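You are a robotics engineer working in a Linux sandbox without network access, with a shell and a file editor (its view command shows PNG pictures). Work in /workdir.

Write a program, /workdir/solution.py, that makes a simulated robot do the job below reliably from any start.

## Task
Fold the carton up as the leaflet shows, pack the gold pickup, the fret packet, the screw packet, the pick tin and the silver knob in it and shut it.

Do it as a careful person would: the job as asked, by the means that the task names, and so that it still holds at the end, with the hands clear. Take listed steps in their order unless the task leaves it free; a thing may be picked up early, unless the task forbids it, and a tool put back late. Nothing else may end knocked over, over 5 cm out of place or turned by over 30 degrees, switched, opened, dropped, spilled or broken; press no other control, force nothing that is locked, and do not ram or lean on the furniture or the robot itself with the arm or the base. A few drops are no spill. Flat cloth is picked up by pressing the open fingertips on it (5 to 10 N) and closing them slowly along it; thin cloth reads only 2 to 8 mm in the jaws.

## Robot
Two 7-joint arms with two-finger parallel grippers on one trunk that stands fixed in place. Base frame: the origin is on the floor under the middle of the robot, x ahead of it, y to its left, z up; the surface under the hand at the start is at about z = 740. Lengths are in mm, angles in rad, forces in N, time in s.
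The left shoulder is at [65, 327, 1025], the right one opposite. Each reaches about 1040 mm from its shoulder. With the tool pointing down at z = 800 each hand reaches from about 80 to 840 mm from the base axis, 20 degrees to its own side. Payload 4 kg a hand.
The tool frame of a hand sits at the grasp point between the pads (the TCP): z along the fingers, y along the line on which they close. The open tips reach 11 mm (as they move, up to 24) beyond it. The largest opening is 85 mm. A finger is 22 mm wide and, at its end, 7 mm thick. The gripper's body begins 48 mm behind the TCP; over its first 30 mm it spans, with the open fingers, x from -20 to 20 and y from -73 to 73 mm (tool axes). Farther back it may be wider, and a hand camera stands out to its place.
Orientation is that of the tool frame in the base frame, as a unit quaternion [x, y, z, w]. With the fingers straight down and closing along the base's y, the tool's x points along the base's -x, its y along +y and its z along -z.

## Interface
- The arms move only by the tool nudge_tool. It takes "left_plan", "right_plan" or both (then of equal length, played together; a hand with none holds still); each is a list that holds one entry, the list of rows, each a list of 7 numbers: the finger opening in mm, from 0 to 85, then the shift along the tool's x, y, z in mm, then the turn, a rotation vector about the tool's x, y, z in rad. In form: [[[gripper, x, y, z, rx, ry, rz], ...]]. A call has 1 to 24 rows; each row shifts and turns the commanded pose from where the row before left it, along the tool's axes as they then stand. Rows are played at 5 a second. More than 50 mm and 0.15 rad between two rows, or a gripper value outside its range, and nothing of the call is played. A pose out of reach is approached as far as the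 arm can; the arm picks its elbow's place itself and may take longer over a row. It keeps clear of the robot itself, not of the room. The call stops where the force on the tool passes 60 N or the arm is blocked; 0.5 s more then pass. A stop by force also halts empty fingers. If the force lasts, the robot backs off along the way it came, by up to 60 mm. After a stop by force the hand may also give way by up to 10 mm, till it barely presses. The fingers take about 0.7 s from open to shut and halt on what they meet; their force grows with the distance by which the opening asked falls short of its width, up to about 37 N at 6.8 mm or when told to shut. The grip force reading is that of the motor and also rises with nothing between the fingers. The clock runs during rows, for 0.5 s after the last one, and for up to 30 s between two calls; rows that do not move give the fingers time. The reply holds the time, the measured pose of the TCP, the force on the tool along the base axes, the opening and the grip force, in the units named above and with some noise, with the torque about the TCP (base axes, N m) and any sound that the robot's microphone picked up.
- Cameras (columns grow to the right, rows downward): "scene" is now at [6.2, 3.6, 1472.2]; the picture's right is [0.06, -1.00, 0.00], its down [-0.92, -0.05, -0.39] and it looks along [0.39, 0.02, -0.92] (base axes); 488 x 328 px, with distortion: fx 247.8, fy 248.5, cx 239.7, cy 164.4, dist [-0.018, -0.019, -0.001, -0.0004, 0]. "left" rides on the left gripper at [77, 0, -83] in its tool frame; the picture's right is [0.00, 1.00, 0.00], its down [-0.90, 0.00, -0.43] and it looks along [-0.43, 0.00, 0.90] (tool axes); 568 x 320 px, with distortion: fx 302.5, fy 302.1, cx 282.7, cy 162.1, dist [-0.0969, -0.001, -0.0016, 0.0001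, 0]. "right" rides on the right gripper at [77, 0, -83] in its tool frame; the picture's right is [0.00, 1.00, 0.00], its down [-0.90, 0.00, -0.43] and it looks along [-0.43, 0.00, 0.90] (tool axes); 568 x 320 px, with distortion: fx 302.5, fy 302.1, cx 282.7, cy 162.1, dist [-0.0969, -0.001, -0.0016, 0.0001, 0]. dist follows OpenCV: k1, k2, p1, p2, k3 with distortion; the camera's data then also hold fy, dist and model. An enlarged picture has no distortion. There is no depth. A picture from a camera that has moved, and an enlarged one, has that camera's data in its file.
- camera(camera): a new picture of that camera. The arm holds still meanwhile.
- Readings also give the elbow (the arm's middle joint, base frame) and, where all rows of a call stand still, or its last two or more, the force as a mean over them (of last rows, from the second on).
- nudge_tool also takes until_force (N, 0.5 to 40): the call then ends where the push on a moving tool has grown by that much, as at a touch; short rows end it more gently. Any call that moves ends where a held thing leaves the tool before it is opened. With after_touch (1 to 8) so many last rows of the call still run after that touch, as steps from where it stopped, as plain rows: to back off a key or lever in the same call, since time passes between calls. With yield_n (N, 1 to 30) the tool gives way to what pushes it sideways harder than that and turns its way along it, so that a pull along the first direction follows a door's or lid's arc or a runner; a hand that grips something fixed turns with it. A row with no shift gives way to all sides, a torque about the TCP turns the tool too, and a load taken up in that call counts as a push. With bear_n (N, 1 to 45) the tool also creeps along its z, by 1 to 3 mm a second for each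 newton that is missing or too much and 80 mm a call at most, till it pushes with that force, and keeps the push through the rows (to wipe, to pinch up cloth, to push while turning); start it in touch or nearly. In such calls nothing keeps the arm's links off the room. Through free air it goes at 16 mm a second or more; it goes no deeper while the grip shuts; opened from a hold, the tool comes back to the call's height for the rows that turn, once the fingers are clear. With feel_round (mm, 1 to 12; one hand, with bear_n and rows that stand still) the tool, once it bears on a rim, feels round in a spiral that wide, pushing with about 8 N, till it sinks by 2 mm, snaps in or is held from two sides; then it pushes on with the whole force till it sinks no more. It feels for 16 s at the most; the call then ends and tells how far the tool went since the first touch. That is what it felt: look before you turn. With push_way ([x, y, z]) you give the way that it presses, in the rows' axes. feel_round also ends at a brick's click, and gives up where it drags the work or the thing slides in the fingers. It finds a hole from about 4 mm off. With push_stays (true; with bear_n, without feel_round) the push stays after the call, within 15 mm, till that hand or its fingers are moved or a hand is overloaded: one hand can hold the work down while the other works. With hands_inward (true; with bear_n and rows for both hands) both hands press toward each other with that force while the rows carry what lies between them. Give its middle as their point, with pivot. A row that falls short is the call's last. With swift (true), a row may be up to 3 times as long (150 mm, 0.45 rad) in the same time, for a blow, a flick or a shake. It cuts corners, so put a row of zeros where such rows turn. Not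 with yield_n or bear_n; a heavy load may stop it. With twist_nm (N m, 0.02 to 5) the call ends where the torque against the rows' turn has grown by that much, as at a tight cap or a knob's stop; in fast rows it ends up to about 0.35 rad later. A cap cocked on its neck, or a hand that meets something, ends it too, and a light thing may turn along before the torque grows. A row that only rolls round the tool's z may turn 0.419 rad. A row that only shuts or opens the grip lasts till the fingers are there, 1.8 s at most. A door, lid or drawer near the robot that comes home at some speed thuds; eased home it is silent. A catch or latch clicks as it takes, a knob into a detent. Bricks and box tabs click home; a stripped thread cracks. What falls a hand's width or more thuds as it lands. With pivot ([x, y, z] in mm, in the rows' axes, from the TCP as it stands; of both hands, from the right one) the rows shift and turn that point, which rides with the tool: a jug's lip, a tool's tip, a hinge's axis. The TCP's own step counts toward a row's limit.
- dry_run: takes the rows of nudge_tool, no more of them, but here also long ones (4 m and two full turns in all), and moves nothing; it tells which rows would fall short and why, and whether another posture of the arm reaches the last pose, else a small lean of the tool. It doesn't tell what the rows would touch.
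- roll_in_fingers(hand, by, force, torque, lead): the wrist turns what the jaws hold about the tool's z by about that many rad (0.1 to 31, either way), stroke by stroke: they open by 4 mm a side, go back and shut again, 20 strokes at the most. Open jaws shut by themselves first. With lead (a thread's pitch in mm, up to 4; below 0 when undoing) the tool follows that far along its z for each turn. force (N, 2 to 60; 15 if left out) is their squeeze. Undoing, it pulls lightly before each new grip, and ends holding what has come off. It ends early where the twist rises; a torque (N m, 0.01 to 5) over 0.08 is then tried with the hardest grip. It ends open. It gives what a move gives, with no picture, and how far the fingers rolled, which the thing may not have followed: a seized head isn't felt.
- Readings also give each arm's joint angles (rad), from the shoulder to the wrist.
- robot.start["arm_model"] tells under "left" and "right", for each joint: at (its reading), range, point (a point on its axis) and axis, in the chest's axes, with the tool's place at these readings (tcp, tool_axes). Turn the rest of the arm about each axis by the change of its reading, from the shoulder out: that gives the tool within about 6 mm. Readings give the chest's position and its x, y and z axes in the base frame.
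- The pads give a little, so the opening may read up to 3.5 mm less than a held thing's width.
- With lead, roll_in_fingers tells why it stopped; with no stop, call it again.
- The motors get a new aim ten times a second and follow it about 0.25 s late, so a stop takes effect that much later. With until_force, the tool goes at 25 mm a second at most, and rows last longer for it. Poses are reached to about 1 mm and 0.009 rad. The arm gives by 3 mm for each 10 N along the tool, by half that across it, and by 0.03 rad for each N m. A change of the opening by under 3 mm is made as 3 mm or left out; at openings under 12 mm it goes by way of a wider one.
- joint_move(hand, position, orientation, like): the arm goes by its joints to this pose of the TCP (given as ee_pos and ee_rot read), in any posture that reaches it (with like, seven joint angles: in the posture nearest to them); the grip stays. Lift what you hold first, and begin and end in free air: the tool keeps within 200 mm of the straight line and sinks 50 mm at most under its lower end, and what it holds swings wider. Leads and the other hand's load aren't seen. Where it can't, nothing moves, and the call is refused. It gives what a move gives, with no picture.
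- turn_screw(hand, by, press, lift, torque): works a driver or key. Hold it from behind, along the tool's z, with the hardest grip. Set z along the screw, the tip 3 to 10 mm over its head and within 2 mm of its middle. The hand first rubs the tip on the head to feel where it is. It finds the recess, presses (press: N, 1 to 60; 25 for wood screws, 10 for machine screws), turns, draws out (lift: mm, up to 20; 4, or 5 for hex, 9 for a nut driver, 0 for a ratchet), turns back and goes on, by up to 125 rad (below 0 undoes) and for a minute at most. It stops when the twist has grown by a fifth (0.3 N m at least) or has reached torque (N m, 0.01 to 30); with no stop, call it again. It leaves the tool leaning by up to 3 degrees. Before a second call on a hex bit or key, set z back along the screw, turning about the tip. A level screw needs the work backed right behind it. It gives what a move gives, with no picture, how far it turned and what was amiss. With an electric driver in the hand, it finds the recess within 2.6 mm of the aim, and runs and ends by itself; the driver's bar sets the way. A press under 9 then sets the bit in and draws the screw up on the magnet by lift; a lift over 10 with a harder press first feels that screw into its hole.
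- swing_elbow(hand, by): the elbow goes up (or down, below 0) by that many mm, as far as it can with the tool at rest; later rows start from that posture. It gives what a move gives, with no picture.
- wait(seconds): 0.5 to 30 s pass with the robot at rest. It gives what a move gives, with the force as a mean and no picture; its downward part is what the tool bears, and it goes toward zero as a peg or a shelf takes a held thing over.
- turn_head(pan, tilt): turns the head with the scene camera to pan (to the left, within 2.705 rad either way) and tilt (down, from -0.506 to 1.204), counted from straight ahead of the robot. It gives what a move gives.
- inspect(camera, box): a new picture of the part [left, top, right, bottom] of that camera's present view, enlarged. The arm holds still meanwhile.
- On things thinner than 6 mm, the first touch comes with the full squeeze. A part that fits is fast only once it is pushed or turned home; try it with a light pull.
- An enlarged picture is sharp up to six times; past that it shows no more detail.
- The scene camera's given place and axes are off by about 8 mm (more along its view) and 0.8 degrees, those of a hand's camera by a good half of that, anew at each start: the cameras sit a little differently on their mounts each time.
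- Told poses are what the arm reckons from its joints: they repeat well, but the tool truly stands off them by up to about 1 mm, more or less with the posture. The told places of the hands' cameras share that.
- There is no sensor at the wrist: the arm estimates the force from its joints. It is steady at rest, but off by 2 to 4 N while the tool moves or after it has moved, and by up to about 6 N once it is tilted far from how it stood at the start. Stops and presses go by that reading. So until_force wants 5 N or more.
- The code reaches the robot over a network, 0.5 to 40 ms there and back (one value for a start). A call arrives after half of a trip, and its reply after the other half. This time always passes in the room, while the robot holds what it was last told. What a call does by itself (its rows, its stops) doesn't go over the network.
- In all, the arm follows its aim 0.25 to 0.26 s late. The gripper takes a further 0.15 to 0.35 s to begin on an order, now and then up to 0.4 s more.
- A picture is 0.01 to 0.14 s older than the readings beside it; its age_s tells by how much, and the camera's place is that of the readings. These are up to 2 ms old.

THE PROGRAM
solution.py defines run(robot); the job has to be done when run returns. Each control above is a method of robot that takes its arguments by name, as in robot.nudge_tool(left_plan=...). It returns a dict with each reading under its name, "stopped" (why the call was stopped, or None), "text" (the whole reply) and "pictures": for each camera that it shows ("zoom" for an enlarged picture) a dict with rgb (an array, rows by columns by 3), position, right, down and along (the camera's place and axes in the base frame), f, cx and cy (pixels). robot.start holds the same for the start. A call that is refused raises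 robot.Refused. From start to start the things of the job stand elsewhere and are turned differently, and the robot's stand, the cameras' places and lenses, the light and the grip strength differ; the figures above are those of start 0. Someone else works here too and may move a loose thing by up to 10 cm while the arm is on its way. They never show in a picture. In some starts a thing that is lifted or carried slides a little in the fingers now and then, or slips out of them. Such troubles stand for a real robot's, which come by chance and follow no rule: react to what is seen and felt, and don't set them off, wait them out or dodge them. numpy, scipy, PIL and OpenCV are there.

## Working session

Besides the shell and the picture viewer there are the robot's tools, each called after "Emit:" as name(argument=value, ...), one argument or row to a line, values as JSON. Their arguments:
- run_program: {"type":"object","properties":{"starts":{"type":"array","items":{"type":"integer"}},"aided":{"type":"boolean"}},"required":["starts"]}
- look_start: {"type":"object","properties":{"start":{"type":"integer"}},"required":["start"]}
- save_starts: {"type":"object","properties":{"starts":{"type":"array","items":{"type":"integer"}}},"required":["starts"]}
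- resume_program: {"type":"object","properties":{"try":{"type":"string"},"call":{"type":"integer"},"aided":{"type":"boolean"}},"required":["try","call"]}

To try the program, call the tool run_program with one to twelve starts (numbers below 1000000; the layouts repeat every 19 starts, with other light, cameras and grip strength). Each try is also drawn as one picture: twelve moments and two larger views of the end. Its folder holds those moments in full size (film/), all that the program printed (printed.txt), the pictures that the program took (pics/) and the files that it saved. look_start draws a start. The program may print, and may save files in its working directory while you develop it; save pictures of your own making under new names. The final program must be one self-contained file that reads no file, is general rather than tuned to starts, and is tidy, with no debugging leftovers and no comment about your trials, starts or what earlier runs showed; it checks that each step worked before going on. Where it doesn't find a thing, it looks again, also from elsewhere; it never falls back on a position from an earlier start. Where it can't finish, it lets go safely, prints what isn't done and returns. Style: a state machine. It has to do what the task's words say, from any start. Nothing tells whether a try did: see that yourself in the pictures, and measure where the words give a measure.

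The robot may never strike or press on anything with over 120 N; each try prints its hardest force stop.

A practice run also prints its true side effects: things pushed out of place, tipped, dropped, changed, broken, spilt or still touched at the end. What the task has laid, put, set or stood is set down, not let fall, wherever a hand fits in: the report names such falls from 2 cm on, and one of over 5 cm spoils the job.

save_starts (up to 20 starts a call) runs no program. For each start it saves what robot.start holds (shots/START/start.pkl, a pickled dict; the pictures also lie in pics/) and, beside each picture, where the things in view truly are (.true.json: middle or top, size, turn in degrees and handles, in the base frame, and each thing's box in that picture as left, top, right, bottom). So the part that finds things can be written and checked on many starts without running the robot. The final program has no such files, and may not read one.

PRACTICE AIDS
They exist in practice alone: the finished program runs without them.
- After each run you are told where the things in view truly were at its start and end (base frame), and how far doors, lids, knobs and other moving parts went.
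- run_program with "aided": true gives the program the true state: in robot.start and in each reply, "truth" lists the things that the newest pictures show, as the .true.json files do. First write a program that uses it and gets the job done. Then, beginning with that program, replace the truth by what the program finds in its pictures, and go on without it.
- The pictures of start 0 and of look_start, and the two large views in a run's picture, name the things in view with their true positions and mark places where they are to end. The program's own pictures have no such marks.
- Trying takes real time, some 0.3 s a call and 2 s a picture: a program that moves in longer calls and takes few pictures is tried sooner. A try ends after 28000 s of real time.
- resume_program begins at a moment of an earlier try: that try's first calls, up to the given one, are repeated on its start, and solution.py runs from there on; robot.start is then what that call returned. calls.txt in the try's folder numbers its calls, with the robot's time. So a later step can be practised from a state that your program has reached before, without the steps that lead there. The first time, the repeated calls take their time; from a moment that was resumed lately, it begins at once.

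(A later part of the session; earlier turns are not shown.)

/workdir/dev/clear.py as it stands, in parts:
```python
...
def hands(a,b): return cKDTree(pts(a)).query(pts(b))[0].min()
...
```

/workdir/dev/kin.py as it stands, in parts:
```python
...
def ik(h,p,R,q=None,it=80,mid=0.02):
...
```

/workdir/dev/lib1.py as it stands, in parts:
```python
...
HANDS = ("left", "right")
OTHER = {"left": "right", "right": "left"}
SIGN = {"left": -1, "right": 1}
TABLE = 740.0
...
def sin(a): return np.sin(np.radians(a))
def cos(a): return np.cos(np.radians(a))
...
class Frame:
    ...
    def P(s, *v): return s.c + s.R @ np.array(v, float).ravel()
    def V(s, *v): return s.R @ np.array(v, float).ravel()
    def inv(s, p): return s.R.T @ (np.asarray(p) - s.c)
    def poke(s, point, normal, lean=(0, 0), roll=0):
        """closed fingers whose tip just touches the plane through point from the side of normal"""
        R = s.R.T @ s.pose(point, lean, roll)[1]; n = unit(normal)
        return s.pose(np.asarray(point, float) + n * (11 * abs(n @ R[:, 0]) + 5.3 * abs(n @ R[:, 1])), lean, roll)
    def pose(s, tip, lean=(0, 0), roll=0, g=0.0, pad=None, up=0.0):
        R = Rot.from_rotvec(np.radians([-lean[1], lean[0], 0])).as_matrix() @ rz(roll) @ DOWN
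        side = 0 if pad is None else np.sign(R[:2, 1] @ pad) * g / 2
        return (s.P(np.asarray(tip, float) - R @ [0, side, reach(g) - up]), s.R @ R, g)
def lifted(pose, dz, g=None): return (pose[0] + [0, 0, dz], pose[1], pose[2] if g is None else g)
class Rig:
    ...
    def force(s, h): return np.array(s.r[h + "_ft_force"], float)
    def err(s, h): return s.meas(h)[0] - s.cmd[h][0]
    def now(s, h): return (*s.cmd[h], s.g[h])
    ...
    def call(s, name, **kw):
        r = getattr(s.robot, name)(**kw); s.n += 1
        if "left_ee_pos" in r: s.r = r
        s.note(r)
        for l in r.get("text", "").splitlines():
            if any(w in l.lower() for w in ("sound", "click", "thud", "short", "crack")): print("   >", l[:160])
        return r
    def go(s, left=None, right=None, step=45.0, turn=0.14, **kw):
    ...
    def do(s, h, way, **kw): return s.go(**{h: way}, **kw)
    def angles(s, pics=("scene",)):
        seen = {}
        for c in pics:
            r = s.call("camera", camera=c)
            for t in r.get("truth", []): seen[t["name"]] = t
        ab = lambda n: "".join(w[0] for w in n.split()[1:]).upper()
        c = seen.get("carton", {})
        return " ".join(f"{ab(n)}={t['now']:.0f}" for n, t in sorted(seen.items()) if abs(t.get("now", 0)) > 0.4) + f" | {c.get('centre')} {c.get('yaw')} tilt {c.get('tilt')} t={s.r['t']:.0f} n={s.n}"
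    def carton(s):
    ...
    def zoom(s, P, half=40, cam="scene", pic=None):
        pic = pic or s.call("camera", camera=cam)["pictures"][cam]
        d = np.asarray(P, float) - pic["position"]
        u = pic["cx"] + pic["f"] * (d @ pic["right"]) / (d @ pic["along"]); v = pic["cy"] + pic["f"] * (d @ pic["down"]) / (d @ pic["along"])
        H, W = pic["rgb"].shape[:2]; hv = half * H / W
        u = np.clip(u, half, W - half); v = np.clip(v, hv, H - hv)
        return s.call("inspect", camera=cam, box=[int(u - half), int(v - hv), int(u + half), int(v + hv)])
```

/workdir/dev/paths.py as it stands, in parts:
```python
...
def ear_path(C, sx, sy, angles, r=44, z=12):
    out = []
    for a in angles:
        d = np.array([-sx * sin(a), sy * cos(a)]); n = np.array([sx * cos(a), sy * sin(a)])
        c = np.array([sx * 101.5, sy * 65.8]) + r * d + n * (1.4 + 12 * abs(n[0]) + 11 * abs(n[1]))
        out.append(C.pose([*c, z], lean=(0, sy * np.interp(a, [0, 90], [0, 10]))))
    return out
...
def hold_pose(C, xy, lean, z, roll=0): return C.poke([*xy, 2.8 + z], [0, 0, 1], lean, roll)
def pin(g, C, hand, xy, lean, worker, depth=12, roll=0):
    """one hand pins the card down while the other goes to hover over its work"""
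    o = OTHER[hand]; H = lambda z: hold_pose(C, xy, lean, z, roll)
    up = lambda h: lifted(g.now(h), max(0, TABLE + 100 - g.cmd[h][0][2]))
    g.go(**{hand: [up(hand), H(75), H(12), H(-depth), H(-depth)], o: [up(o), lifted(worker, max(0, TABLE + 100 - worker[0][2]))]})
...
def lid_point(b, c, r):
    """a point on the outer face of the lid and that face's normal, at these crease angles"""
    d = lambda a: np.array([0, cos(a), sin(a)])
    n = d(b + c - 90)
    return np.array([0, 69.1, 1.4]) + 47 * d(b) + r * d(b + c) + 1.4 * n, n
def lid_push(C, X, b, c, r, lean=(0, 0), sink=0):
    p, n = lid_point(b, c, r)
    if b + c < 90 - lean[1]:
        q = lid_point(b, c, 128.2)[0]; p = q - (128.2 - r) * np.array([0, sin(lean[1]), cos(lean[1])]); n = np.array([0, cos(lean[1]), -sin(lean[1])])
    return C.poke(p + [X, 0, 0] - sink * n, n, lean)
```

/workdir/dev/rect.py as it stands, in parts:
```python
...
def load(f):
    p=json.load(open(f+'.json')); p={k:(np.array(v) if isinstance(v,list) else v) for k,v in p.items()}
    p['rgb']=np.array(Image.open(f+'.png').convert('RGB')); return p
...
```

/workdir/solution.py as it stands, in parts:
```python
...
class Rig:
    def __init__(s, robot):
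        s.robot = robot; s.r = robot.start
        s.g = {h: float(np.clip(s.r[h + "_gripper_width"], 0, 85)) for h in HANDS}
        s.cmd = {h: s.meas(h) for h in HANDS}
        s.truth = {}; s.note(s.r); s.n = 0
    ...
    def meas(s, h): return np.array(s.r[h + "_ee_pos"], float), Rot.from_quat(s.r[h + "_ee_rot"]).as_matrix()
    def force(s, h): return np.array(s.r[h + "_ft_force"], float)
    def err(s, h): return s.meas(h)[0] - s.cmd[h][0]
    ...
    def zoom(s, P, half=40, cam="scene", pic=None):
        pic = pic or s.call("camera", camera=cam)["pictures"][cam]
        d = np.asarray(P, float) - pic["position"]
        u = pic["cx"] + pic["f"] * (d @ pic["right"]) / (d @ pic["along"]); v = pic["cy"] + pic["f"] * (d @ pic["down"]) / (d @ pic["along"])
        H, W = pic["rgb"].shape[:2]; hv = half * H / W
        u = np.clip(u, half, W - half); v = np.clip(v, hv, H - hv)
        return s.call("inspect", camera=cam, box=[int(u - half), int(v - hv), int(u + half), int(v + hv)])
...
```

```bash
cd /workdir; cat dev/clear.py; cat dev/chk.py; cat dev/kin.py; cat dev/mont.py; cat dev/rect.py; ls runs/028_start14 runs/028_start14/film; cat runs/028_start14/printed.txt
```

```text
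import numpy as np, cv2
from scipy.spatial import cKDTree
from scipy.spatial.transform import Rotation as Rot
def reach(g): return float(np.interp(g,[0,20,40,60,85],[24.4,24.7,23.0,19.4,11.2]))
def box(x0,x1,y0,y1,z0,z1,s=5):
    a=[np.linspace(u,v,max(2,int((v-u)/s)+1)) for u,v in((x0,x1),(y0,y1),(z0,z1))]
    G=np.stack(np.meshgrid(*a,indexing='ij'),-1); m=np.ones(G.shape[:3],bool); m[1:-1,1:-1,1:-1]=False
    return G[m]
def cyl(r,z0,z1,s=8):
    t,z=np.meshgrid(np.linspace(0,2*np.pi,int(2*np.pi*r/s)),np.arange(z0,z1+1,s)); return np.c_[r*np.cos(t).ravel(),r*np.sin(t).ravel(),z.ravel()]
BODY=np.vstack([box(-20,20,-20,20,-83,-50),box(-30,30,-42,42,-105,-75),cyl(37.5,-150,-105),box(-56,-33,-20,20,-123,-85),box(62,97,-18,18,-117,-84),box(33,78,-50,50,-170,-137,8),cyl(46,-330,-150,12)])
_c={}
def grip(g):
    g=round(g)
    if g not in _c:
        t=reach(g); h=g/2
        f=[box(-11,11,h,h+5.3,t-6,t,3),box(-11,11,h,h+12.5,t-39,t-6,4)]
        pl=np.array([[h+12.5,t-39],[h+27,t-50],[62+11*g/85,-65+(t-24.4)*0.3],[42,-83]])
        for a,b in zip(pl[:-1],pl[1:]):
            for u in np.linspace(0,1,10):
                y,z=a+(b-a)*u; w=13 if z>-35 else 20
                f.append(np.array([[x,y,z] for x in np.linspace(-w,w,7)]))
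        for u in np.linspace(0,1,8):
            y,z=np.array([h+6,t-39])*(1-u)+np.array([13,-55])*u; f.append(np.array([[x,y,z] for x in np.linspace(-19,19,7)]))
        f=np.vstack(f); _c[g]=np.vstack([f,f*[1,-1,1],BODY])
    return _c[g]
def pts(pose): p,R,g=pose; return grip(g)@R.T+p
def mir(P): return [(-x,y) for x,y in P]
EARF=[(104.5,-65.8),(147,-65.8),(147,-104),(138,-125),(104.5,-125)]; EARB=[(104.5,65.8),(147,65.8),(147,100),(137.5,120),(104.5,120)]
SIDE=[(101.5,-65.8),(149.3,-65.8),(149.3,65.8),(101.5,65.8)]
WING=[(97.2,122.3),(105,124),(112,129),(121,138),(129,151),(136.3,165),(136.3,222.5),(97.2,238)]
def band(w0,y0,w1,y1): return [(-w0,y0),(w0,y0),(w1,y1),(-w1,y1)]
PAN={'B':(None,(0,0),(1,0),band(101.5,-69.1,101.5,69.1)),
 'RS':('B',(101.5,0),(1,0),SIDE),'LS':('B',(-101.5,0),(-1,0),mir(SIDE)),
 'RFE':('RS',(0,-65.8),(0,-1),EARF),'RBE':('RS',(0,65.8),(0,1),EARB),'LFE':('LS',(0,-65.8),(0,-1),mir(EARF)),'LBE':('LS',(0,65.8),(0,1),mir(EARB)),
 'FW':('B',(0,-69.1),(0,-1),band(103,-69.1,103,-116.1)),'WT':('FW',(0,-116.1),(0,-1),band(100,-116.1,100,-123)),'IW':('WT',(0,-123),(0,-1),band(99.5,-123,96.5,-167.3)),
 'BW':('B',(0,69.1),(0,1),band(101.5,69.1,101.5,116.1)),'L':('BW',(0,116.1),(0,1),band(97.2,116.1,97.2,244.3)),'LF':('L',(0,244.3),(0,1),band(93,244.3,81,283.5)),
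 'RLW':('L',(97.2,0),(1,0),WING),'LLW':('L',(-97.2,0),(-1,0),mir(WING))}
def place(ang):
    T={}
    for n,(par,h,u,_) in PAN.items():
        if par is None: T[n]=(np.eye(3),np.zeros(3)); continue
        Rp,tp=T[par]; h=np.array([*h,1.4]); R=Rot.from_rotvec(np.cross([*u,0],[0,0,1])*np.radians(ang.get(n,0))).as_matrix()
        T[n]=(Rp@R,Rp@(h-R@h)+tp)
    return T
def pdist(P,n,T):
    R,t=T[n]; Q=(P-t)@R; poly=np.array(PAN[n][3],float)
    if np.cross(np.r_[poly[1]-poly[0],0],np.r_[poly[2]-poly[1],0])[2]<0: poly=poly[::-1]
    d=np.full(len(Q),1e9); ins=np.ones(len(Q),bool)
    for a,b in zip(poly,np.roll(poly,-1,0)):
        e=b-a; w=Q[:,:2]-a; s=np.clip(w@e/(e@e),0,1); d=np.minimum(d,np.linalg.norm(w-s[:,None]*e,axis=1)); ins&=e[0]*w[:,1]-e[1]*w[:,0]>=0
    d[ins]=0
    return np.hypot(d,np.maximum(abs(Q[:,2]-1.4)-1.4,0)).min()
def panels(pose,ang,skip=()):
    P=pts(pose); T=place(ang); return {n:pdist(P,n,T) for n in PAN if n not in skip}
def hands(a,b): return cKDTree(pts(a)).query(pts(b))[0].min()
def draw(poses,ang,f='/workdir/tmp/a.png',s=1.3):
    T=place(ang); ims=[]
    for i,j,lo,hi in((0,2,-20,300),(1,2,-20,300),(0,1,-200,320)):
        im=np.full((int(520*s),int(560*s),3),255,np.uint8); m=lambda P:np.c_[(P[:,i]+(280 if i==0 else 240))*s,(hi-P[:,j])*s].astype(np.int32)
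        for pose,c in zip(poses,[(255,0,0),(0,0,255),(0,150,0)]*9):
            for u in m(pts(pose)): cv2.circle(im,tuple(map(int,u)),1,c,-1)
        for n in PAN:
            R,t=T[n]; cv2.polylines(im,[m(np.c_[PAN[n][3],np.full(len(PAN[n][3]),1.4)]@R.T+t)],True,(0,0,0),1)
        ims.append(im)
    cv2.imwrite(f,np.hstack(ims))
import sys; sys.path.insert(0,'/workdir/dev')
exec(open('/workdir/dev/opt.py').read().split("if __name__")[0])
def rep(name,work,hold,ang):
    print(name,'hands %.0f'%min(K.hands(w,hold) for w in work),{k:round(v) for k,v in K.panels(hold,ang).items() if v<15 and k!='B'})
import pickle, numpy as np
from scipy.spatial.transform import Rotation as Rot
S=pickle.load(open('/workdir/shots/14/start.pkl','rb'))
M=S['arm_model']; CH=np.array([0,0,1025.])
def fk(h,q):
    m=M[h]; R=np.eye(3); t=np.zeros(3); ax=[]; pt=[]
    for a,p,q0,qi in zip(m['axis'],m['point'],m['at'],q):
        a=np.array(a); p=np.array(p); ax.append(R@a); pt.append(R@p+t+CH)
        Ri=Rot.from_rotvec(a/np.linalg.norm(a)*(qi-q0)).as_matrix()
        t=R@(p-Ri@p)+t; R=R@Ri
    return R@np.array(m['tcp'])+t+CH, R@np.array(m['tool_axes']).T, np.array(ax), np.array(pt)
LIM=np.array(M['left']['range'])
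Q0=np.array([-0.3,0.5,-0.8,1.5,0.35,1.3,2.55])
def ik(h,p,R,q=None,it=80,mid=0.02):
    q=np.array(Q0 if q is None else q,float)
    for _ in range(it):
        P,Q,ax,pt=fk(h,q)
        e=np.r_[(p-P)/300,Rot.from_matrix(R@Q.T).as_rotvec()]
        J=np.vstack([np.cross(ax,P-pt).T/300,ax.T])
        Ji=J.T@np.linalg.inv(J@J.T+1e-3*np.eye(6))
        u=(q-LIM.mean(1))/(LIM[:,1]-LIM[:,0])*2
        n=-mid*np.sign(u)*np.clip(abs(u)-0.85,0,1)*20
        d=Ji@e+(np.eye(7)-Ji@J)@n
        d*=min(1,0.3/max(abs(d).max(),1e-9))
        q=np.clip(q+d,LIM[:,0],LIM[:,1])
    P,Q,ax,pt=fk(h,q)
    return q,np.linalg.norm(p-P),np.degrees(Rot.from_matrix(R@Q.T).magnitude()),pt
if __name__=='__main__':
    np.set_printoptions(precision=0,suppress=True,linewidth=200)
    D=np.diag([-1.,1,-1])
    for h,p in (('left',[450,300,790]),('left',[730,180,770]),('left',[260,180,770]),('left',[450,150,790]),('right',[450,0,790]),('right',[260,180,770]),('right',[650,30,770]),('right',[500,-200,770])):
        for sg in (1,-1):
            q=None; out=[]
            for a in range(0,361,10):
                q,e,r,pt=ik(h,np.array(p,float),Rot.from_euler('z',sg*a,degrees=True).as_matrix()@D,q,it=30)
                if a==0: q00=q; el=pt[3]
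                if e>1 or r>0.5: break
            print(h,p,'roll to',sg*(a-10),np.degrees(q00),el,np.degrees(q))
import sys,glob
from PIL import Image, ImageDraw
def mont(fs,out,cols=3,scale=1.0):
    ims=[Image.open(f).convert('RGB') for f in fs]
    ims=[i.resize((int(i.width*scale),int(i.height*scale)),Image.LANCZOS) if scale!=1 else i for i in ims]
    w=max(i.width for i in ims); h=max(i.height for i in ims)
    W=Image.new('RGB',(w*min(cols,len(ims)),h*((len(ims)+cols-1)//cols)))
    for k,(im,f) in enumerate(zip(ims,fs)):
        ImageDraw.Draw(im).text((3,3),f.split('/')[-1][:-4],fill=(255,255,0))
        W.paste(im,(k%cols*w,k//cols*h))
    W.save(out)
if __name__=='__main__':
    run=sys.argv[1]
    d=sorted(glob.glob('/workdir/runs/*'))[-1] if run=='last' else sorted(glob.glob(f'/workdir/runs/{run}*'))[-1]
    pats=sys.argv[2].split(',')
    fs=sorted(set(f for p in pats for f in glob.glob(f'{d}/pics/{p}.png')))
    cols=int(sys.argv[3]) if len(sys.argv)>3 else 3
    sc=float(sys.argv[4]) if len(sys.argv)>4 else 1
    if len(sys.argv)>5:
        a,b=sys.argv[5].split(':'); fs=fs[int(a) if a else None:int(b) if b else None]
    mont(fs,'/workdir/tmp/m.png',cols,sc); print(d,len(fs))
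import json,numpy as np,cv2
from PIL import Image
def load(f):
    p=json.load(open(f+'.json')); p={k:(np.array(v) if isinstance(v,list) else v) for k,v in p.items()}
    p['rgb']=np.array(Image.open(f+'.png').convert('RGB')); return p
def project(p,P):
    d=P-p['position']; z=d@p['along']; x=d@p['right']/z; y=d@p['down']/z
    if 'dist' in p:
        k1,k2,p1,p2,k3=p['dist']; r=x*x+y*y; k=1+r*(k1+r*(k2+r*k3))
        x,y=x*k+2*p1*x*y+p2*(r+2*x*x),y*k+p1*(r+2*y*y)+2*p2*x*y
        x=np.where(r>2,1e3,x)
    return np.stack([p['cx']+p['f']*x,p['cy']+p.get('fy',p['f'])*y],-1)
def rect(p,c,yaw,x0,x1,y0,y1,s=3,z=743):
    X,Y=np.meshgrid(np.arange(x0,x1,1/s),np.arange(y1,y0,-1/s)); a=np.radians(yaw)
    P=np.stack([c[0]+X*np.cos(a)-Y*np.sin(a),c[1]+X*np.sin(a)+Y*np.cos(a),0*X+z],-1)
    uv=project(p,P).astype(np.float32)
    return cv2.remap(p['rgb'],uv[...,0],uv[...,1],cv2.INTER_CUBIC)
def grid(im,x0,x1,y0,y1,s,st=20):
    im=im.copy(); o=im.copy()
    for x in range(int(np.ceil(x0/st))*st,x1,st):
        u=int((x-x0)*s); cv2.line(o,(u,0),(u,im.shape[0]),(0,0,255),1); cv2.putText(im,str(x),(u+1,10),0,0.35,(255,255,255)); cv2.putText(o,str(x),(u+1,10),0,0.35,(255,255,255))
    for y in range(int(np.ceil(y0/st))*st,y1,st):
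        v=int((y1-y)*s); cv2.line(o,(0,v),(im.shape[1],v),(0,0,255),1); cv2.putText(im,str(y),(0,v-1),0,0.35,(255,255,255)); cv2.putText(o,str(y),(0,v-1),0,0.35,(255,255,255))
    return cv2.addWeighted(im,0.7,o,0.3,0)
runs/028_start14:
calls.txt
film
film.png
pics
printed.txt
solution.py

runs/028_start14/film:
00_207s.png
01_207s.png
02_207s.png
03_207s.png
04_216s.png
05_221s.png
06_221s.png
07_229s.png
08_230s.png
09_233s.png
10_233s.png
11_233s.png
pinch BW=10 FW=90 LLW=90 L=38 LF=103 RBE=77 RLW=97 RS=89 WT=79 | [384.0, 182.0, 741.0] -88.0 tilt 0 t=216 n=4
   > left hand out of reach, approached as far as the arm can: row 4 (row 4: joint 4 at its end (1 is at the shoulder); short by 9.0 mm and 0.0 rad)
free FW=90 LBE=67 LLW=90 L=12 LF=102 RBE=77 RS=89 WT=79 | [384.0, 182.0, 741.0] -88.0 tilt 0 t=221 n=6
up [-0.1  0.3 -0.8] FW=90 LBE=67 LLW=90 L=12 LF=102 RBE=77 RS=89 WT=79 | [384.0, 182.0, 741.0] -88.0 tilt 0 t=229 n=9
up [ 0.3  0.7 -1. ] FW=90 LBE=67 LLW=90 L=12 LF=102 RBE=77 RS=89 WT=79 | [384.0, 182.0, 741.0] -88.0 tilt 0 t=230 n=11
free FW=90 LLW=90 LS=89 L=12 LF=102 RBE=77 RS=89 WT=79 | [384.0, 182.0, 741.0] -88.0 tilt 0 t=232 n=13
```

View /workdir/start0/pics/000_scene.png

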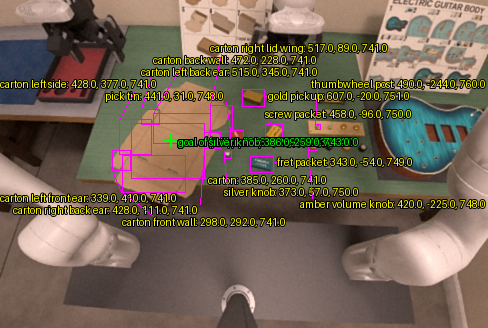

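View /workdir/runs/028_start14/film.png

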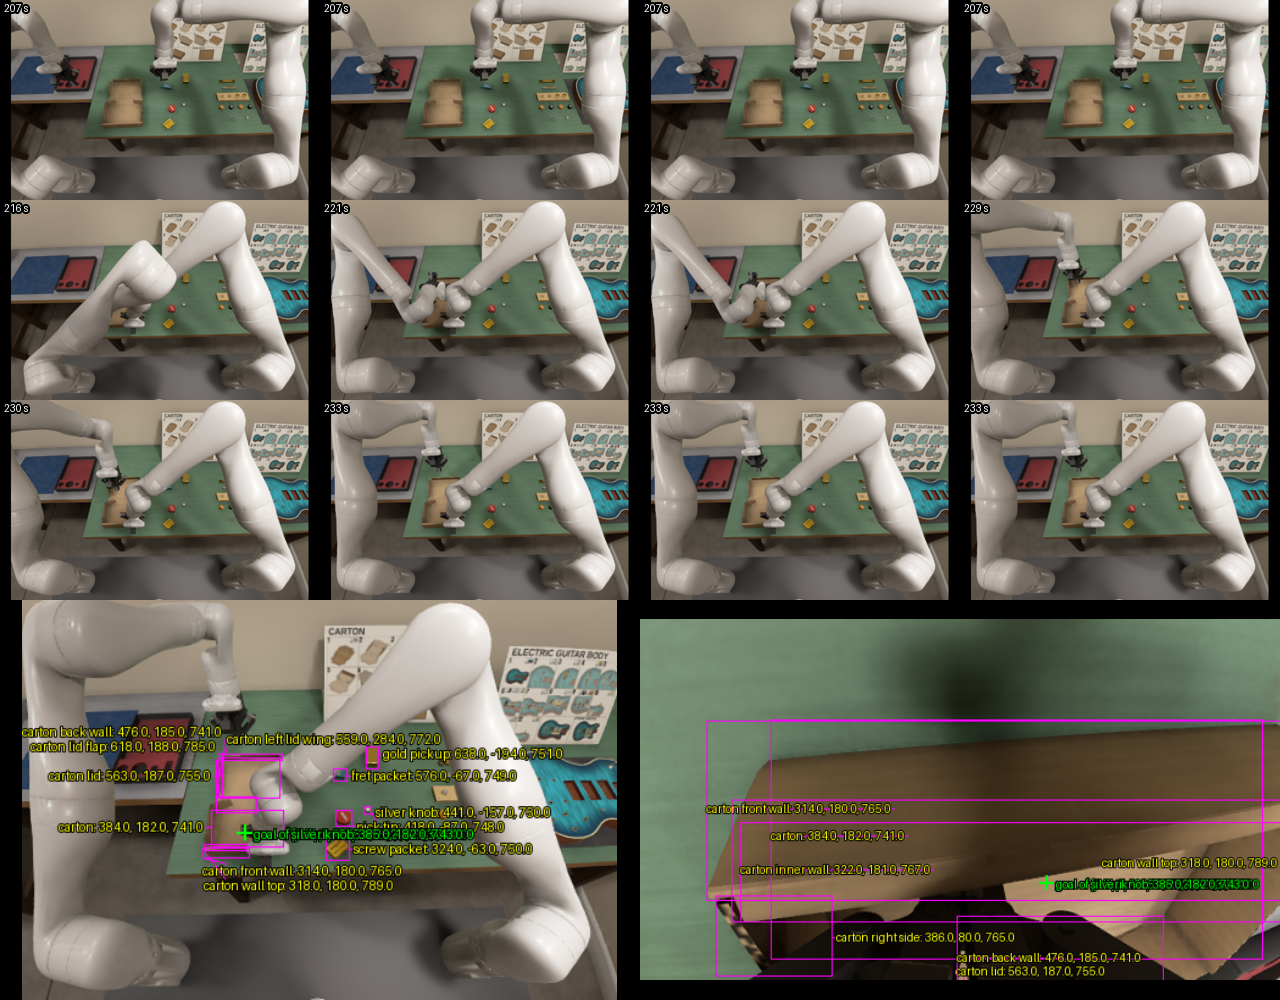

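```bash
cd /workdir; cat runs/028_start14/calls.txt | tail -18 | cut -c1-400; ls runs/028_start14/pics; ls pics tmp | head -80
```

```text
123 202.7 s wait
124 204.7 s nudge_tool
125 204.7 s camera
126 206.9 s nudge_tool
127 206.9 s camera
128 206.9 s camera
129 210.9 s nudge_tool
130 216.2 s nudge_tool
131 216.2 s camera
132 221.2 s nudge_tool
133 221.2 s camera
134 223.6 s nudge_tool
135 229.3 s nudge_tool
136 229.3 s camera
137 230.4 s nudge_tool
138 230.5 s camera
139 232.5 s nudge_tool
140 232.6 s camera
153_scene.json
153_scene.png
154_scene.json
154_scene.png
157_scene.json
157_scene.png
159_scene.json
159_scene.png
162_scene.json
162_scene.png
164_scene.json
164_scene.png
166_scene.json
166_scene.png
pics:

tmp:
a.png
all0.png
all1.png
b.png
m.png
s0.png
```

```bash
cd /workdir; cat > dev/e16.py <<'EOF'
def run(robot):
    g = Rig(robot); C = g.carton()
    def flap(b, gg, up=0):
        p = lid_point(b * 0.3, b * 0.7, 128.2)[0] + (14 + up) * np.array([0, cos(b + 103), sin(b + 103)])
        return C.pose(p + [-30, 0, 1], lean=(0, -13 - b * 0.7), roll=90, g=gg)
    pin(g, C, "right", (45, -25), (12, -12), flap(0, 30, 50), depth=10)
    g.do("left", [flap(0, 30, 40), flap(0, 30), flap(0, 30)] + [flap(0, 0)] * 3 + [flap(b, 0) for b in (10, 20, 30, 40)]); print("pinch", g.angles())
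    g.do("left", [flap(40, 40)] * 3 + [flap(40, 40, 60)]); print("free", g.angles())
    L = lambda b, c, r=108, lean=(0, 8), sink=0: lid_push(C, -25, b, c, r, lean, sink)
    U = lambda y, z, lam=22: C.poke([-45, y, z], [0, cos(lam), -sin(lam)], (0, lam))
    low = [U(116.1 + 128.2 * cos(c) - 18 * sin(22), max(6, 1.4 + 128.2 * sin(c) - 18 * cos(22))) for c in (10, 22, 33, 45, 58, 70)]
    g.do("left", [lifted(g.now("left"), 40), U(255, 170, 10), U(252, 60, 16), U(250, 6)] + low[:3], step=30)
    print("up", C.R.T @ g.force("left"), g.angles())
    g.do("left", low[3:], step=30); print("up", C.R.T @ g.force("left"), g.angles())
    g.do("left", [U(120, 105, 18)], step=20); print("up", C.R.T @ g.force("left"), g.angles())
    g.do("left", [U(90, 105, 12)], step=20); print("up", C.R.T @ g.force("left"), g.angles())
    g.do("left", [U(66, 105, 8)], step=20); print("up", C.R.T @ g.force("left"), g.angles())
    g.do("left", [U(116, 105, 12), U(160, 105), U(200, 105)]); print("free", g.angles())
    if g.truth["carton back wall"]["now"] < 20: return
    T = lambda z: C.poke([65, -66, z], [0, 0, 1], (28, -14))
    g.do("right", [lifted(g.now("right"), 100), T(90), T(58), T(42), T(42)]); print("hold", C.R.T @ g.force("right"))
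    for seq in (((50, 22), (65, 33)), ((78, 45),), ((90, 58),), ((90, 68),), ((90, 76),), ((90, 83),), ((90, 90),)):
        g.do("left", [L(b, c, 108, (-8, np.interp(c, [30, 70], [8, 0]))) for b, c in seq], step=15); print(seq[-1], C.R.T @ g.force("left"), g.angles())
    g.do("left", [L(90, 90, 108, (-8, 0), 4)] * 2); print("press", C.R.T @ g.force("left"), g.angles())
    g.do("left", [L(90, 90, 108, (-8, 0), -15)] * 2); print("eased", C.R.T @ g.force("left"), g.angles())
    g.go(**{h: [lifted(g.now(h), 120), C.pose([SIGN[h] * 220, 0, 220])] for h in HANDS})
    print(g.angles()); g.zoom(C.P(0, 0, 40), 60)
EOF
cat dev/lib1.py dev/paths.py dev/e16.py > solution.py
```

```text
(no output)
```

Emit:
resume_program(
  try="runs/026_start14",
  call=127,
  aided=true,
)

```text
start 14: the program ran to its end; ended at 230 s after 18 calls; force stops 0; side effects: spares is still touched; picture: runs/029_start14/film.png
truly, at the start (base frame, mm): carton middle [511.0, 166.0, 741.0], turned -82.0 degrees; gold pickup middle [638.0, -194.0, 751.0], turned -97.0 degrees; carton inside top [512.0, 167.0, 743.0], turned -82.0 degrees; fret packet middle [576.0, -67.0, 749.0], turned 77.0 degrees; screw packet middle [324.0, -63.0, 750.0], turned -50.0 degrees; pick tin middle [418.0, -87.0, 748.0], turned 30.0 degrees; silver knob middle [441.0, -157.0, 750.0], turned 164.0 degrees; carton left side middle [492.0, 290.0, 741.0], turned to 0.0 degrees (shut 90.0, open 0.0); carton front wall middle [419.0, 153.0, 741.0], turned to -0.0 degrees (shut 90.0, open 0.0); carton back wall middle [602.0, 180.0, 741.0], turned to -0.0 degrees (shut 90.0, open 0.0); carton wall top middle [392.0, 149.0, 741.0], turned to -0.0 degrees (shut 90.0, open 0.0); carton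 left front ear middle [399.0, 276.0, 741.0], turned to -0.0 degrees (shut 90.0, open 0.0); carton left back ear middle [584.0, 303.0, 741.0], turned to 0.0 degrees (shut 90.0, open 0.0); carton inner wall middle [366.0, 145.0, 741.0], turned to 0.0 degrees (shut 90.0, open 0.0); carton right side middle [529.0, 43.0, 741.0], turned to 0.0 degrees (shut 90.0, open 0.0); carton lid middle [689.0, 193.0, 741.0], turned to -0.0 degrees (shut 90.0, open 0.0)
truly, at the end (base frame, mm): carton middle [369.0, 189.0, 741.0], turned -81.0 degrees; gold pickup middle [638.0, -194.0, 751.0], turned -97.0 degrees; carton inside top [371.0, 189.0, 743.0], turned -81.0 degrees; fret packet middle [576.0, -67.0, 749.0], turned 77.0 degrees; screw packet middle [324.0, -63.0, 750.0], turned -50.0 degrees; pick tin middle [418.0, -87.0, 748.0], turned 30.0 degrees; silver knob middle [441.0, -157.0, 750.0], turned 164.0 degrees; carton lid flap middle [562.0, 219.0, 842.0], turned to 95.1 degrees (shut 90.0, open 0.0); carton right side middle [386.0, 88.0, 765.0], turned to 88.7 degrees (shut 90.0, open 0.0); carton inner wall middle [308.0, 179.0, 767.0], turned to 100.1 degrees (shut 90.0, open 0.0); carton front wall middle [301.0, 178.0, 765.0], turned to 89.5 degrees (shut 90.0, open 0.0); carton wall top middle [304.0, 178.0, 789.0], turned to 78.9 degrees (shut 90.0, open 0.0); carton right back ear middle [452.0, 125.0, 765.0], turned to 76.5 degrees (shut 90.0, open 0.0); carton lid middle [530.0, 214.0, 785.0], turned to 43.1 degrees (shut 90.0, open 0.0); carton back wall middle [461.0, 203.0, 741.0], turned to 0.0 degrees (shut 90.0, open 0.0); carton left lid wing middle [505.0, 309.0, 800.0], turned to 88.2 degrees (shut 90.0, open 0.0)
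truly, parts that move: carton left side turns from 90 (shut) to 0 (open) degrees: 0 at the start, 0 to 88.7 on the way, 88.6 at the end; carton front wall turns from 90 (shut) to 0 (open) degrees: -0 at the start, -0 to 89.5 on the way, 89.5 at the end; carton back wall turns from 90 (shut) to 0 (open) degrees: -0 at the start, -0.1 to 11.2 on the way, 0 at the end; carton wall top turns from 90 (shut) to 0 (open) degrees: -0 at the start, -0 to 78.9 on the way, 78.9 at the end; carton left front ear turns from 90 (shut) to 0 (open) degrees: -0 at the start, -0 to -0 on the way, -0 at the end; carton left back ear turns from 90 (shut) to 0 (open) degrees: 0 at the start, 0 to 68.1 on the way, 68.1 at the end; carton inner wall turns from 90 (shut) to 0 (open) degrees: 0 at the start, 0 to 100.1 on the way, 100.1 at the end; carton right side turns from 90 (shut) to 0 (open) degrees: 0 at the start, 0 to 88.8 on the way, 88.7 at the end
pinch BW=10 FW=90 LLW=90 L=30 LF=92 RBE=77 RLW=97 RS=89 WT=79 | [382.0, 183.0, 741.0] -88.0 tilt 0 t=216 n=4
free FW=90 LBE=67 LLW=90 LS=89 L=6 RBE=77 RS=89 WT=79 | [382.0, 183.0, 741.0] -88.0 tilt 0 t=218 n=6
up [ 0.3  0.2 -2.2] BW=9 FW=90 LLW=90 LS=89 L=23 LF=95 RBE=77 RS=89 WT=79 | [382.0, 183.0, 741.0] -88.0 tilt 0 t=225 n=8
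up [ 1.   0.6 -2.8] BW=10 FW=90 LBE=67 LLW=90 L=59 LF=95 RBE=77 RS=89 WT=79 | [382.0, 183.0, 741.0] -88.0 tilt 0 t=226 n=10
up [ 0.3  0.9 -1.2] BW=10 FW=90 LBE=67 LLW=90 L=78 LF=95 RBE=77 RS=89 WT=79 | [382.0, 183.0, 741.0] -88.0 tilt 0 t=227 n=12
up [-1.9  4.5 -1. ] BW=10 FW=90 LBE=68 LLW=90 L=92 LF=95 RBE=77 RS=89 WT=79 | [380.0, 184.0, 742.0] -87.0 tilt 0 t=228 n=14
up [-7.1 12.7  4.3] BW=11 FW=90 LBE=68 LLW=89 L=91 LF=95 RBE=76 RS=89 WT=79 | [369.0, 189.0, 744.0] -81.0 tilt 2 t=229 n=16
free FW=90 LLW=88 L=43 LF=95 RBE=76 RLW=97 RS=89 WT=79 | [369.0, 189.0, 741.0] -81.0 tilt 0 t=230 n=18
```

```bash
cd /workdir; cat >> dev/paths.py <<'EOF'
def on_lid(C, pose, b, c):
    """a pose given over the flat lid, carried along to these crease angles"""
    p, R = C.inv(pose[0]), C.R.T @ pose[1]
    for y, a in ((116.1, c), (69.1, b)):
        T = Rot.from_euler("x", a, degrees=True).as_matrix(); h = np.array([0, y, 1.4])
        p, R = h + T @ (p - h), T @ R
    return C.P(p), C.R @ R, pose[2]
EOF
cat > dev/e17.py <<'EOF'
def ear(g, C, hand, sy, end, hold=0):
    s = SIGN[hand]; o = OTHER[hand]
    way = ear_path(C, s, sy, [*np.linspace(35, end, 9), end])
    pin(g, C, o, (-s * 15, -sy * 20), (-s * 18, -sy * 10), way[0], depth=9)
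    g.do(hand, way); print("ear", s, sy, end, C.R.T @ g.force(hand), C.R.T @ g.err(hand), g.err(o), g.angles())
    if hold: g.call("wait", seconds=hold)
    back = ear_path(C, s, sy, [end - 20, 110, 90, 70])
    g.do(hand, back + [lifted(back[-1], 70)]); print("free", g.angles())
def run(robot):
    g = Rig(robot); C = g.carton()
    ear(g, C, "left", 1, 165, 8); ear(g, C, "right", 1, 170, 4)
    C = g.carton()
    W = lambda gg, up=0: lifted(C.pose([-97.2, 185, 13], lean=(0, 25), g=gg), up)
    pin(g, C, "right", (45, -20), (15, -12), W(30, 50), depth=10)
    g.do("left", [W(30, 50), W(30), W(30)] + [W(0)] * 3 + [on_lid(C, W(0), b, 0) for b in (8, 16, 24, 32, 40, 48, 55)]); print("pinch", C.R.T @ g.force("left"), g.angles())
    g.do("left", [on_lid(C, W(30), 55, 0)] * 3 + [on_lid(C, W(30, 60), 55, 0)]); print("free", g.angles())
    L = lambda b, c, r=108, lean=(0, 8), sink=0: lid_push(C, -25, b, c, r, lean, sink)
    U = lambda y, z, lam=22: C.poke([-45, y, z], [0, cos(lam), -sin(lam)], (0, lam))
    low = [U(116.1 + 128.2 * cos(c) - 18 * sin(22), max(6, 1.4 + 128.2 * sin(c) - 18 * cos(22))) for c in (10, 22, 33, 45, 58, 70)]
    g.do("left", [lifted(g.now("left"), 40), U(255, 190, 10), U(256, 100, 16), U(252, 20)] + low[1:3], step=30)
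    print("up", C.R.T @ g.force("left"), g.angles())
    g.do("left", low[3:], step=30); print("up", C.R.T @ g.force("left"), g.angles())
    g.do("left", [U(120, 115, 18)], step=20); print("up", C.R.T @ g.force("left"), g.angles())
    g.do("left", [U(90, 125, 12)], step=20); print("up", C.R.T @ g.force("left"), g.angles())
    g.do("left", [U(60, 130, 8)], step=20); print("up", C.R.T @ g.force("left"), g.angles())
    g.do("left", [U(116, 115, 12), U(160, 105), U(200, 105)]); print("free", g.angles())
    if g.truth["carton back wall"]["now"] < 15: return
    T = lambda z: C.poke([65, -66, z], [0, 0, 1], (28, -14))
    g.do("right", [lifted(g.now("right"), 100), T(90), T(58), T(42), T(42)]); print("hold", C.R.T @ g.force("right"))
    for seq in (((50, 22), (65, 33)), ((78, 45),), ((90, 58),), ((90, 68),), ((90, 76),), ((90, 83),), ((90, 90),)):
        g.do("left", [L(b, c, 108, (-8, np.interp(c, [30, 70], [8, 0]))) for b, c in seq], step=15); print(seq[-1], C.R.T @ g.force("left"), g.angles())
    g.do("left", [L(90, 90, 108, (-8, 0), 4)] * 2); print("press", C.R.T @ g.force("left"), g.angles())
    g.do("left", [L(90, 90, 108, (-8, 0), -15)] * 2); print("eased", C.R.T @ g.force("left"), g.angles())
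    g.go(**{h: [lifted(g.now(h), 120), C.pose([SIGN[h] * 220, 0, 220])] for h in HANDS})
    print(g.angles()); g.zoom(C.P(0, 0, 40), 60)
EOF
cat dev/lib1.py dev/paths.py dev/e17.py > solution.py
```

```text
(no output)
```

Emit:
resume_program(
  try="runs/026_start14",
  call=127,
  aided=true,
)

```text
start 14: the program ran to its end; ended at 255 s after 31 calls; force stops 1, the hardest at 60 N; side effects: spares is still touched; picture: runs/030_start14/film.png
truly, at the start (base frame, mm): carton middle [511.0, 166.0, 741.0], turned -82.0 degrees; gold pickup middle [638.0, -194.0, 751.0], turned -97.0 degrees; carton inside top [512.0, 167.0, 743.0], turned -82.0 degrees; fret packet middle [576.0, -67.0, 749.0], turned 77.0 degrees; screw packet middle [324.0, -63.0, 750.0], turned -50.0 degrees; pick tin middle [418.0, -87.0, 748.0], turned 30.0 degrees; silver knob middle [441.0, -157.0, 750.0], turned 164.0 degrees; carton left side middle [492.0, 290.0, 741.0], turned to 0.0 degrees (shut 90.0, open 0.0); carton front wall middle [419.0, 153.0, 741.0], turned to -0.0 degrees (shut 90.0, open 0.0); carton back wall middle [602.0, 180.0, 741.0], turned to -0.0 degrees (shut 90.0, open 0.0); carton wall top middle [392.0, 149.0, 741.0], turned to -0.0 degrees (shut 90.0, open 0.0); carton left front ear middle [399.0, 276.0, 741.0], turned to -0.0 degrees (shut 90.0, open 0.0); carton left back ear middle [584.0, 303.0, 741.0], turned to 0.0 degrees (shut 90.0, open 0.0); carton inner wall middle [366.0, 145.0, 741.0], turned to 0.0 degrees (shut 90.0, open 0.0); carton right side middle [529.0, 43.0, 741.0], turned to 0.0 degrees (shut 90.0, open 0.0); carton lid middle [689.0, 193.0, 741.0], turned to -0.0 degrees (shut 90.0, open 0.0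)
truly, at the end (base frame, mm): carton middle [398.0, 159.0, 741.0], turned -85.0 degrees; gold pickup middle [638.0, -194.0, 751.0], turned -97.0 degrees; carton inside top [399.0, 159.0, 743.0], turned -85.0 degrees; screw packet middle [324.0, -63.0, 750.0], turned -50.0 degrees; pick tin middle [418.0, -87.0, 748.0], turned 30.0 degrees; silver knob middle [441.0, -157.0, 750.0], turned 164.0 degrees; carton right side middle [407.0, 57.0, 765.0], turned to 88.5 degrees (shut 90.0, open 0.0); carton inner wall middle [336.0, 153.0, 767.0], turned to 101.4 degrees (shut 90.0, open 0.0); carton front wall middle [329.0, 152.0, 765.0], turned to 89.5 degrees (shut 90.0, open 0.0); carton wall top middle [332.0, 153.0, 789.0], turned to 77.5 degrees (shut 90.0, open 0.0); carton lid flap middle [628.0, 180.0, 791.0], turned to 102.9 degrees (shut 90.0, open 0.0); carton right back ear middle [481.0, 88.0, 766.0], turned to 65.0 degrees (shut 90.0, open 0.0); carton left lid wing middle [564.0, 272.0, 776.0], turned to 89.9 degrees (shut 90.0, open 0.0); carton lid middle [575.0, 175.0, 758.0], turned to 14.9 degrees (shut 90.0, open 0.0); carton back wall middle [490.0, 167.0, 741.0], turned to 0.0 degrees (shut 90.0, open 0.0); carton left side middle [388.0, 260.0, 765.0], turned to 88.7 degrees (shut 90.0, open 0.0)
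truly, parts that move: carton left side turns from 90 (shut) to 0 (open) degrees: 0 at the start, 0 to 88.7 on the way, 88.7 at the end; carton front wall turns from 90 (shut) to 0 (open) degrees: -0 at the start, -0 to 89.5 on the way, 89.5 at the end; carton back wall turns from 90 (shut) to 0 (open) degrees: -0 at the start, -0.1 to 9.9 on the way, 0 at the end; carton wall top turns from 90 (shut) to 0 (open) degrees: -0 at the start, -0 to 78.9 on the way, 77.5 at the end; carton left front ear turns from 90 (shut) to 0 (open) degrees: -0 at the start, -0 to -0 on the way, -0 at the end; carton left back ear turns from 90 (shut) to 0 (open) degrees: 0 at the start, 0 to 163.6 on the way, 96.4 at the end; carton inner wall turns from 90 (shut) to 0 (open) degrees: 0 at the start, 0 to 101.4 on the way, 101.4 at the end; carton right side turns from 90 (shut) to 0 (open) degrees: 0 at the start, 0 to 91.6 on the way, 88.5 at the end
ear -1 1 165 [ 1.2 -0.4 -1.5] [-0.7 -0.2  0.6] [0.1 1.6 7.8] FW=90 LBE=164 LLW=90 LS=89 RBE=77 RS=89 WT=79 | [384.0, 182.0, 741.0] -88.0 tilt 0 t=212 n=4
free FW=90 LBE=97 LLW=90 LS=89 RBE=77 RS=89 WT=79 | [384.0, 182.0, 741.0] -88.0 tilt 0 t=223 n=7
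  STOP stopped in row 6 (left hand): the force on the tool passed its limit at 60 N (the readings are from 
ear 1 1 170 [ 0.3  1.7 -1.1] [ 0.2 -2.5 -0.4] [-0.8  1.3 -0.2] FW=90 LBE=96 LLW=90 LS=89 RBE=78 RLW=97 RS=92 WT=78 | [400.0, 159.0, 741.0] -86.0 tilt 0 t=227 n=10
free FW=90 LBE=96 LS=89 L=-1 RBE=64 RLW=97 RS=92 WT=78 | [401.0, 156.0, 741.0] -87.0 tilt 0 t=234 n=13
pinch [-7.9  9.3 -4.4] BW=10 FW=90 LBE=96 LLW=89 L=38 LF=103 RBE=65 RS=88 WT=78 | [396.0, 159.0, 753.0] -84.0 tilt 9 t=241 n=17
free FW=90 LBE=96 LLW=90 LS=89 L=10 RBE=65 RS=88 WT=78 | [398.0, 159.0, 741.0] -85.0 tilt 0 t=244 n=19
up [ 0.7 -0.1 -1.1] FW=90 LLW=90 L=15 LF=118 RBE=65 RLW=97 RS=88 WT=78 | [398.0, 159.0, 741.0] -85.0 tilt 0 t=249 n=21
up [-0.9 -1.3 -1.3] FW=90 LBE=96 LLW=90 L=15 LF=103 RBE=65 RS=88 WT=78 | [398.0, 159.0, 741.0] -85.0 tilt 0 t=250 n=23
up [ 0.1 -0.6 -0.6] FW=90 LBE=96 LLW=90 L=15 LF=103 RBE=65 RS=88 WT=78 | [398.0, 159.0, 741.0] -85.0 tilt 0 t=252 n=25
up [0.8 0.2 0. ] FW=90 LBE=96 LLW=90 LS=89 L=15 RBE=65 RS=88 WT=78 | [398.0, 159.0, 741.0] -85.0 tilt 0 t=252 n=27
up [-0.6  0.6 -0.2] FW=90 LBE=96 LLW=90 LS=89 L=15 RBE=65 RS=88 WT=78 | [398.0, 159.0, 741.0] -85.0 tilt 0 t=254 n=29
free FW=90 LLW=90 LS=89 L=15 LF=103 RBE=65 RS=88 WT=78 | [398.0, 159.0, 741.0] -85.0 tilt 0 t=255 n=31
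```

```bash
cd /workdir; cat > dev/mock.py <<'EOF'
"""kinematic stand-in for the robot: checks reach, hand-hand clearance and row limits"""
import sys, pickle, numpy as np
sys.path.insert(0,'/workdir/dev')
import kin, clear as K
from scipy.spatial import cKDTree
from scipy.spatial.transform import Rotation as Rot
import traceback
class Refused(Exception): pass
class Mock:
    Refused=Refused
    def __init__(s, carton, poses=None, angles=None, limit=14, start=14):
        S=pickle.load(open(f'/workdir/shots/{start}/start.pkl','rb')); s.S=S
        s.t=0; s.n=0; s.carton=carton; s.limit=limit
        s.pose={h:(np.array(S[h+'_ee_pos'],float),Rot.from_quat(S[h+'_ee_rot']).as_matrix(),85.) for h in('left','right')}
        if poses: s.pose.update(poses)
        s.q={h:kin.ik(h,*s.pose[h][:2],it=200)[0] for h in s.pose}
        s.start=dict(S); s.start.update(s.reply())
    def reply(s):
        r={'t':s.t,'stopped':None,'text':'','pictures':{}}
        for h,(p,R,g) in s.pose.items():
            r.update({h+'_ee_pos':list(p),h+'_ee_rot':list(Rot.from_matrix(R).as_quat()),h+'_gripper_width':g,h+'_ft_force':[0,0,0],h+'_grip_force':0,h+'_joint angles':list(s.q[h])})
        r['truth']=[{'name':'carton','centre':[*s.carton[:2],741],'yaw':s.carton[2]},{'name':'carton back wall','now':50,'pivot':[s.carton[0]-69.1*np.sin(np.radians(s.carton[2])),s.carton[1]+69.1*np.cos(np.radians(s.carton[2])),741]},{'name':'carton front wall','now':50,'pivot':[s.carton[0]+69.1*np.sin(np.radians(s.carton[2])),s.carton[1]-69.1*np.cos(np.radians(s.carton[2])),741]}]
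        return r
    def where(s): return ' < '.join(f'{f.name}:{f.lineno}' for f in traceback.extract_stack()[::-1] if f.name not in('where','nudge_tool','call','go','do','<module>','joint_move'))[:70]
    def nudge_tool(s,left_plan=None,right_plan=None,**kw):
        s.n+=1; plans={h:p[0] for h,p in(('left',left_plan),('right',right_plan)) if p}
        n=len(next(iter(plans.values()))); assert n<=24 and all(len(p)==n for p in plans.values())
        worst=(1e9,0); msgs={}
        for i in range(n):
            for h,rows in plans.items():
                g,*d=rows[i]; p,R,_=s.pose[h]; k=3 if kw.get('swift') else 1
                assert 0<=g<=85 and np.linalg.norm(d[:3])<=50*k and np.linalg.norm(d[3:])<=0.15*k+1e-9,(rows[i],s.where())
                s.pose[h]=(p+R@d[:3],R@Rot.from_rotvec(d[3:]).as_matrix(),g)
                q,e,a,pt=kin.ik(h,*s.pose[h][:2],s.q[h],it=12)
                if e>1 or a>0.5: q,e,a,pt=kin.ik(h,*s.pose[h][:2],q,it=60)
                s.q[h]=q
                if e>1.5 or a>1: msgs[h]=f'{h} REACH row {i+1} {e:.0f}mm {a:.0f}deg q={np.degrees(q).round()}'
                w=s.pose[h][0]-s.pose[h][1][:,2]*309
                if np.hypot(*w[:2])<200: msgs[h+'t']=f'{h} TRUNK row {i+1} wrist {w.round()}'
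                z=K.pts(s.pose[h])[-len(K.BODY):,2].min()
                if z<752: msgs[h+'z']=f'{h} LOW body row {i+1} {z:.0f}'
            if np.linalg.norm(s.pose['left'][0]-s.pose['right'][0])<420:
                worst=min(worst,(K.hands(s.pose['left'],s.pose['right']),i+1))
        if worst[0]<s.limit: msgs['h']=f'HANDS {worst[0]:.0f}mm row {worst[1]}/{n}'
        if msgs: print(f'!! call {s.n} [{s.where()}]',*msgs.values())
        s.t+=n*0.2+0.5
        return s.reply()
    def camera(s,camera):
        s.n+=1; r=s.reply(); r['pictures']={camera:s.S['pictures'][camera]}; return r
    def inspect(s,camera,box): s.n+=1; return s.reply()
    def wait(s,seconds): s.n+=1; s.t+=seconds; return s.reply()
    def turn_head(s,pan,tilt): s.n+=1; return s.reply()
    def joint_move(s,hand,position,orientation,like=None):
        s.n+=1; s.t+=3; s.pose[hand]=(np.array(position,float),Rot.from_quat(orientation).as_matrix(),s.pose[hand][2])
        s.q[hand]=kin.ik(hand,*s.pose[hand][:2],like,it=200)[0]; return s.reply()
if __name__=='__main__':
    import io, contextlib
    ns={}; exec(compile(open('/workdir/solution.py').read(),'solution.py','exec'),ns)
    c=[float(a) for a in sys.argv[1:4]]; C=ns['Frame'](*c)
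    m=Mock(c,{'left':C.pose([-220,100,170]),'right':C.pose([220,100,170])},limit=float(sys.argv[4]) if len(sys.argv)>4 else 14)
    ns['print']=lambda *a,**k:None
    ns['run'](m); print('t',m.t,'calls',m.n)
EOF
python dev/mock.py 384 182 -88
```

```text
!! call 8 [pin:161 < ear:215 < run:222] HANDS 3mm row 4/10
!! call 15 [pin:161 < run:225] HANDS 2mm row 4/12
t 57.8 calls 54
```

```bash
cd /workdir; cat >> dev/paths.py <<'EOF'
def pin(g, C, hand, xy, lean, worker, depth=12, roll=0):
    """one hand pins the card down while the other goes to hover over its work"""
    o = OTHER[hand]; H = lambda z: hold_pose(C, xy, lean, z, roll)
    high = lambda p: lifted(p, max(0, TABLE + 100 - p[0][2]))
    wide = lambda h, p: (high(p)[0] + C.V(SIGN[h] * max(0, 110 - SIGN[h] * C.inv(p[0])[0]), 0, 0), *p[1:])
    g.go(**{hand: [high(g.now(hand)), wide(hand, g.now(hand)), wide(hand, H(75)), H(75), H(12), H(-depth), H(-depth)],
            o: [high(g.now(o)), wide(o, g.now(o)), wide(o, worker), high(worker)]})
EOF
cat dev/lib1.py dev/paths.py dev/e17.py > solution.py; python dev/mock.py 384 182 -88 25
```

```text
t 59.599999999999994 calls 54
```

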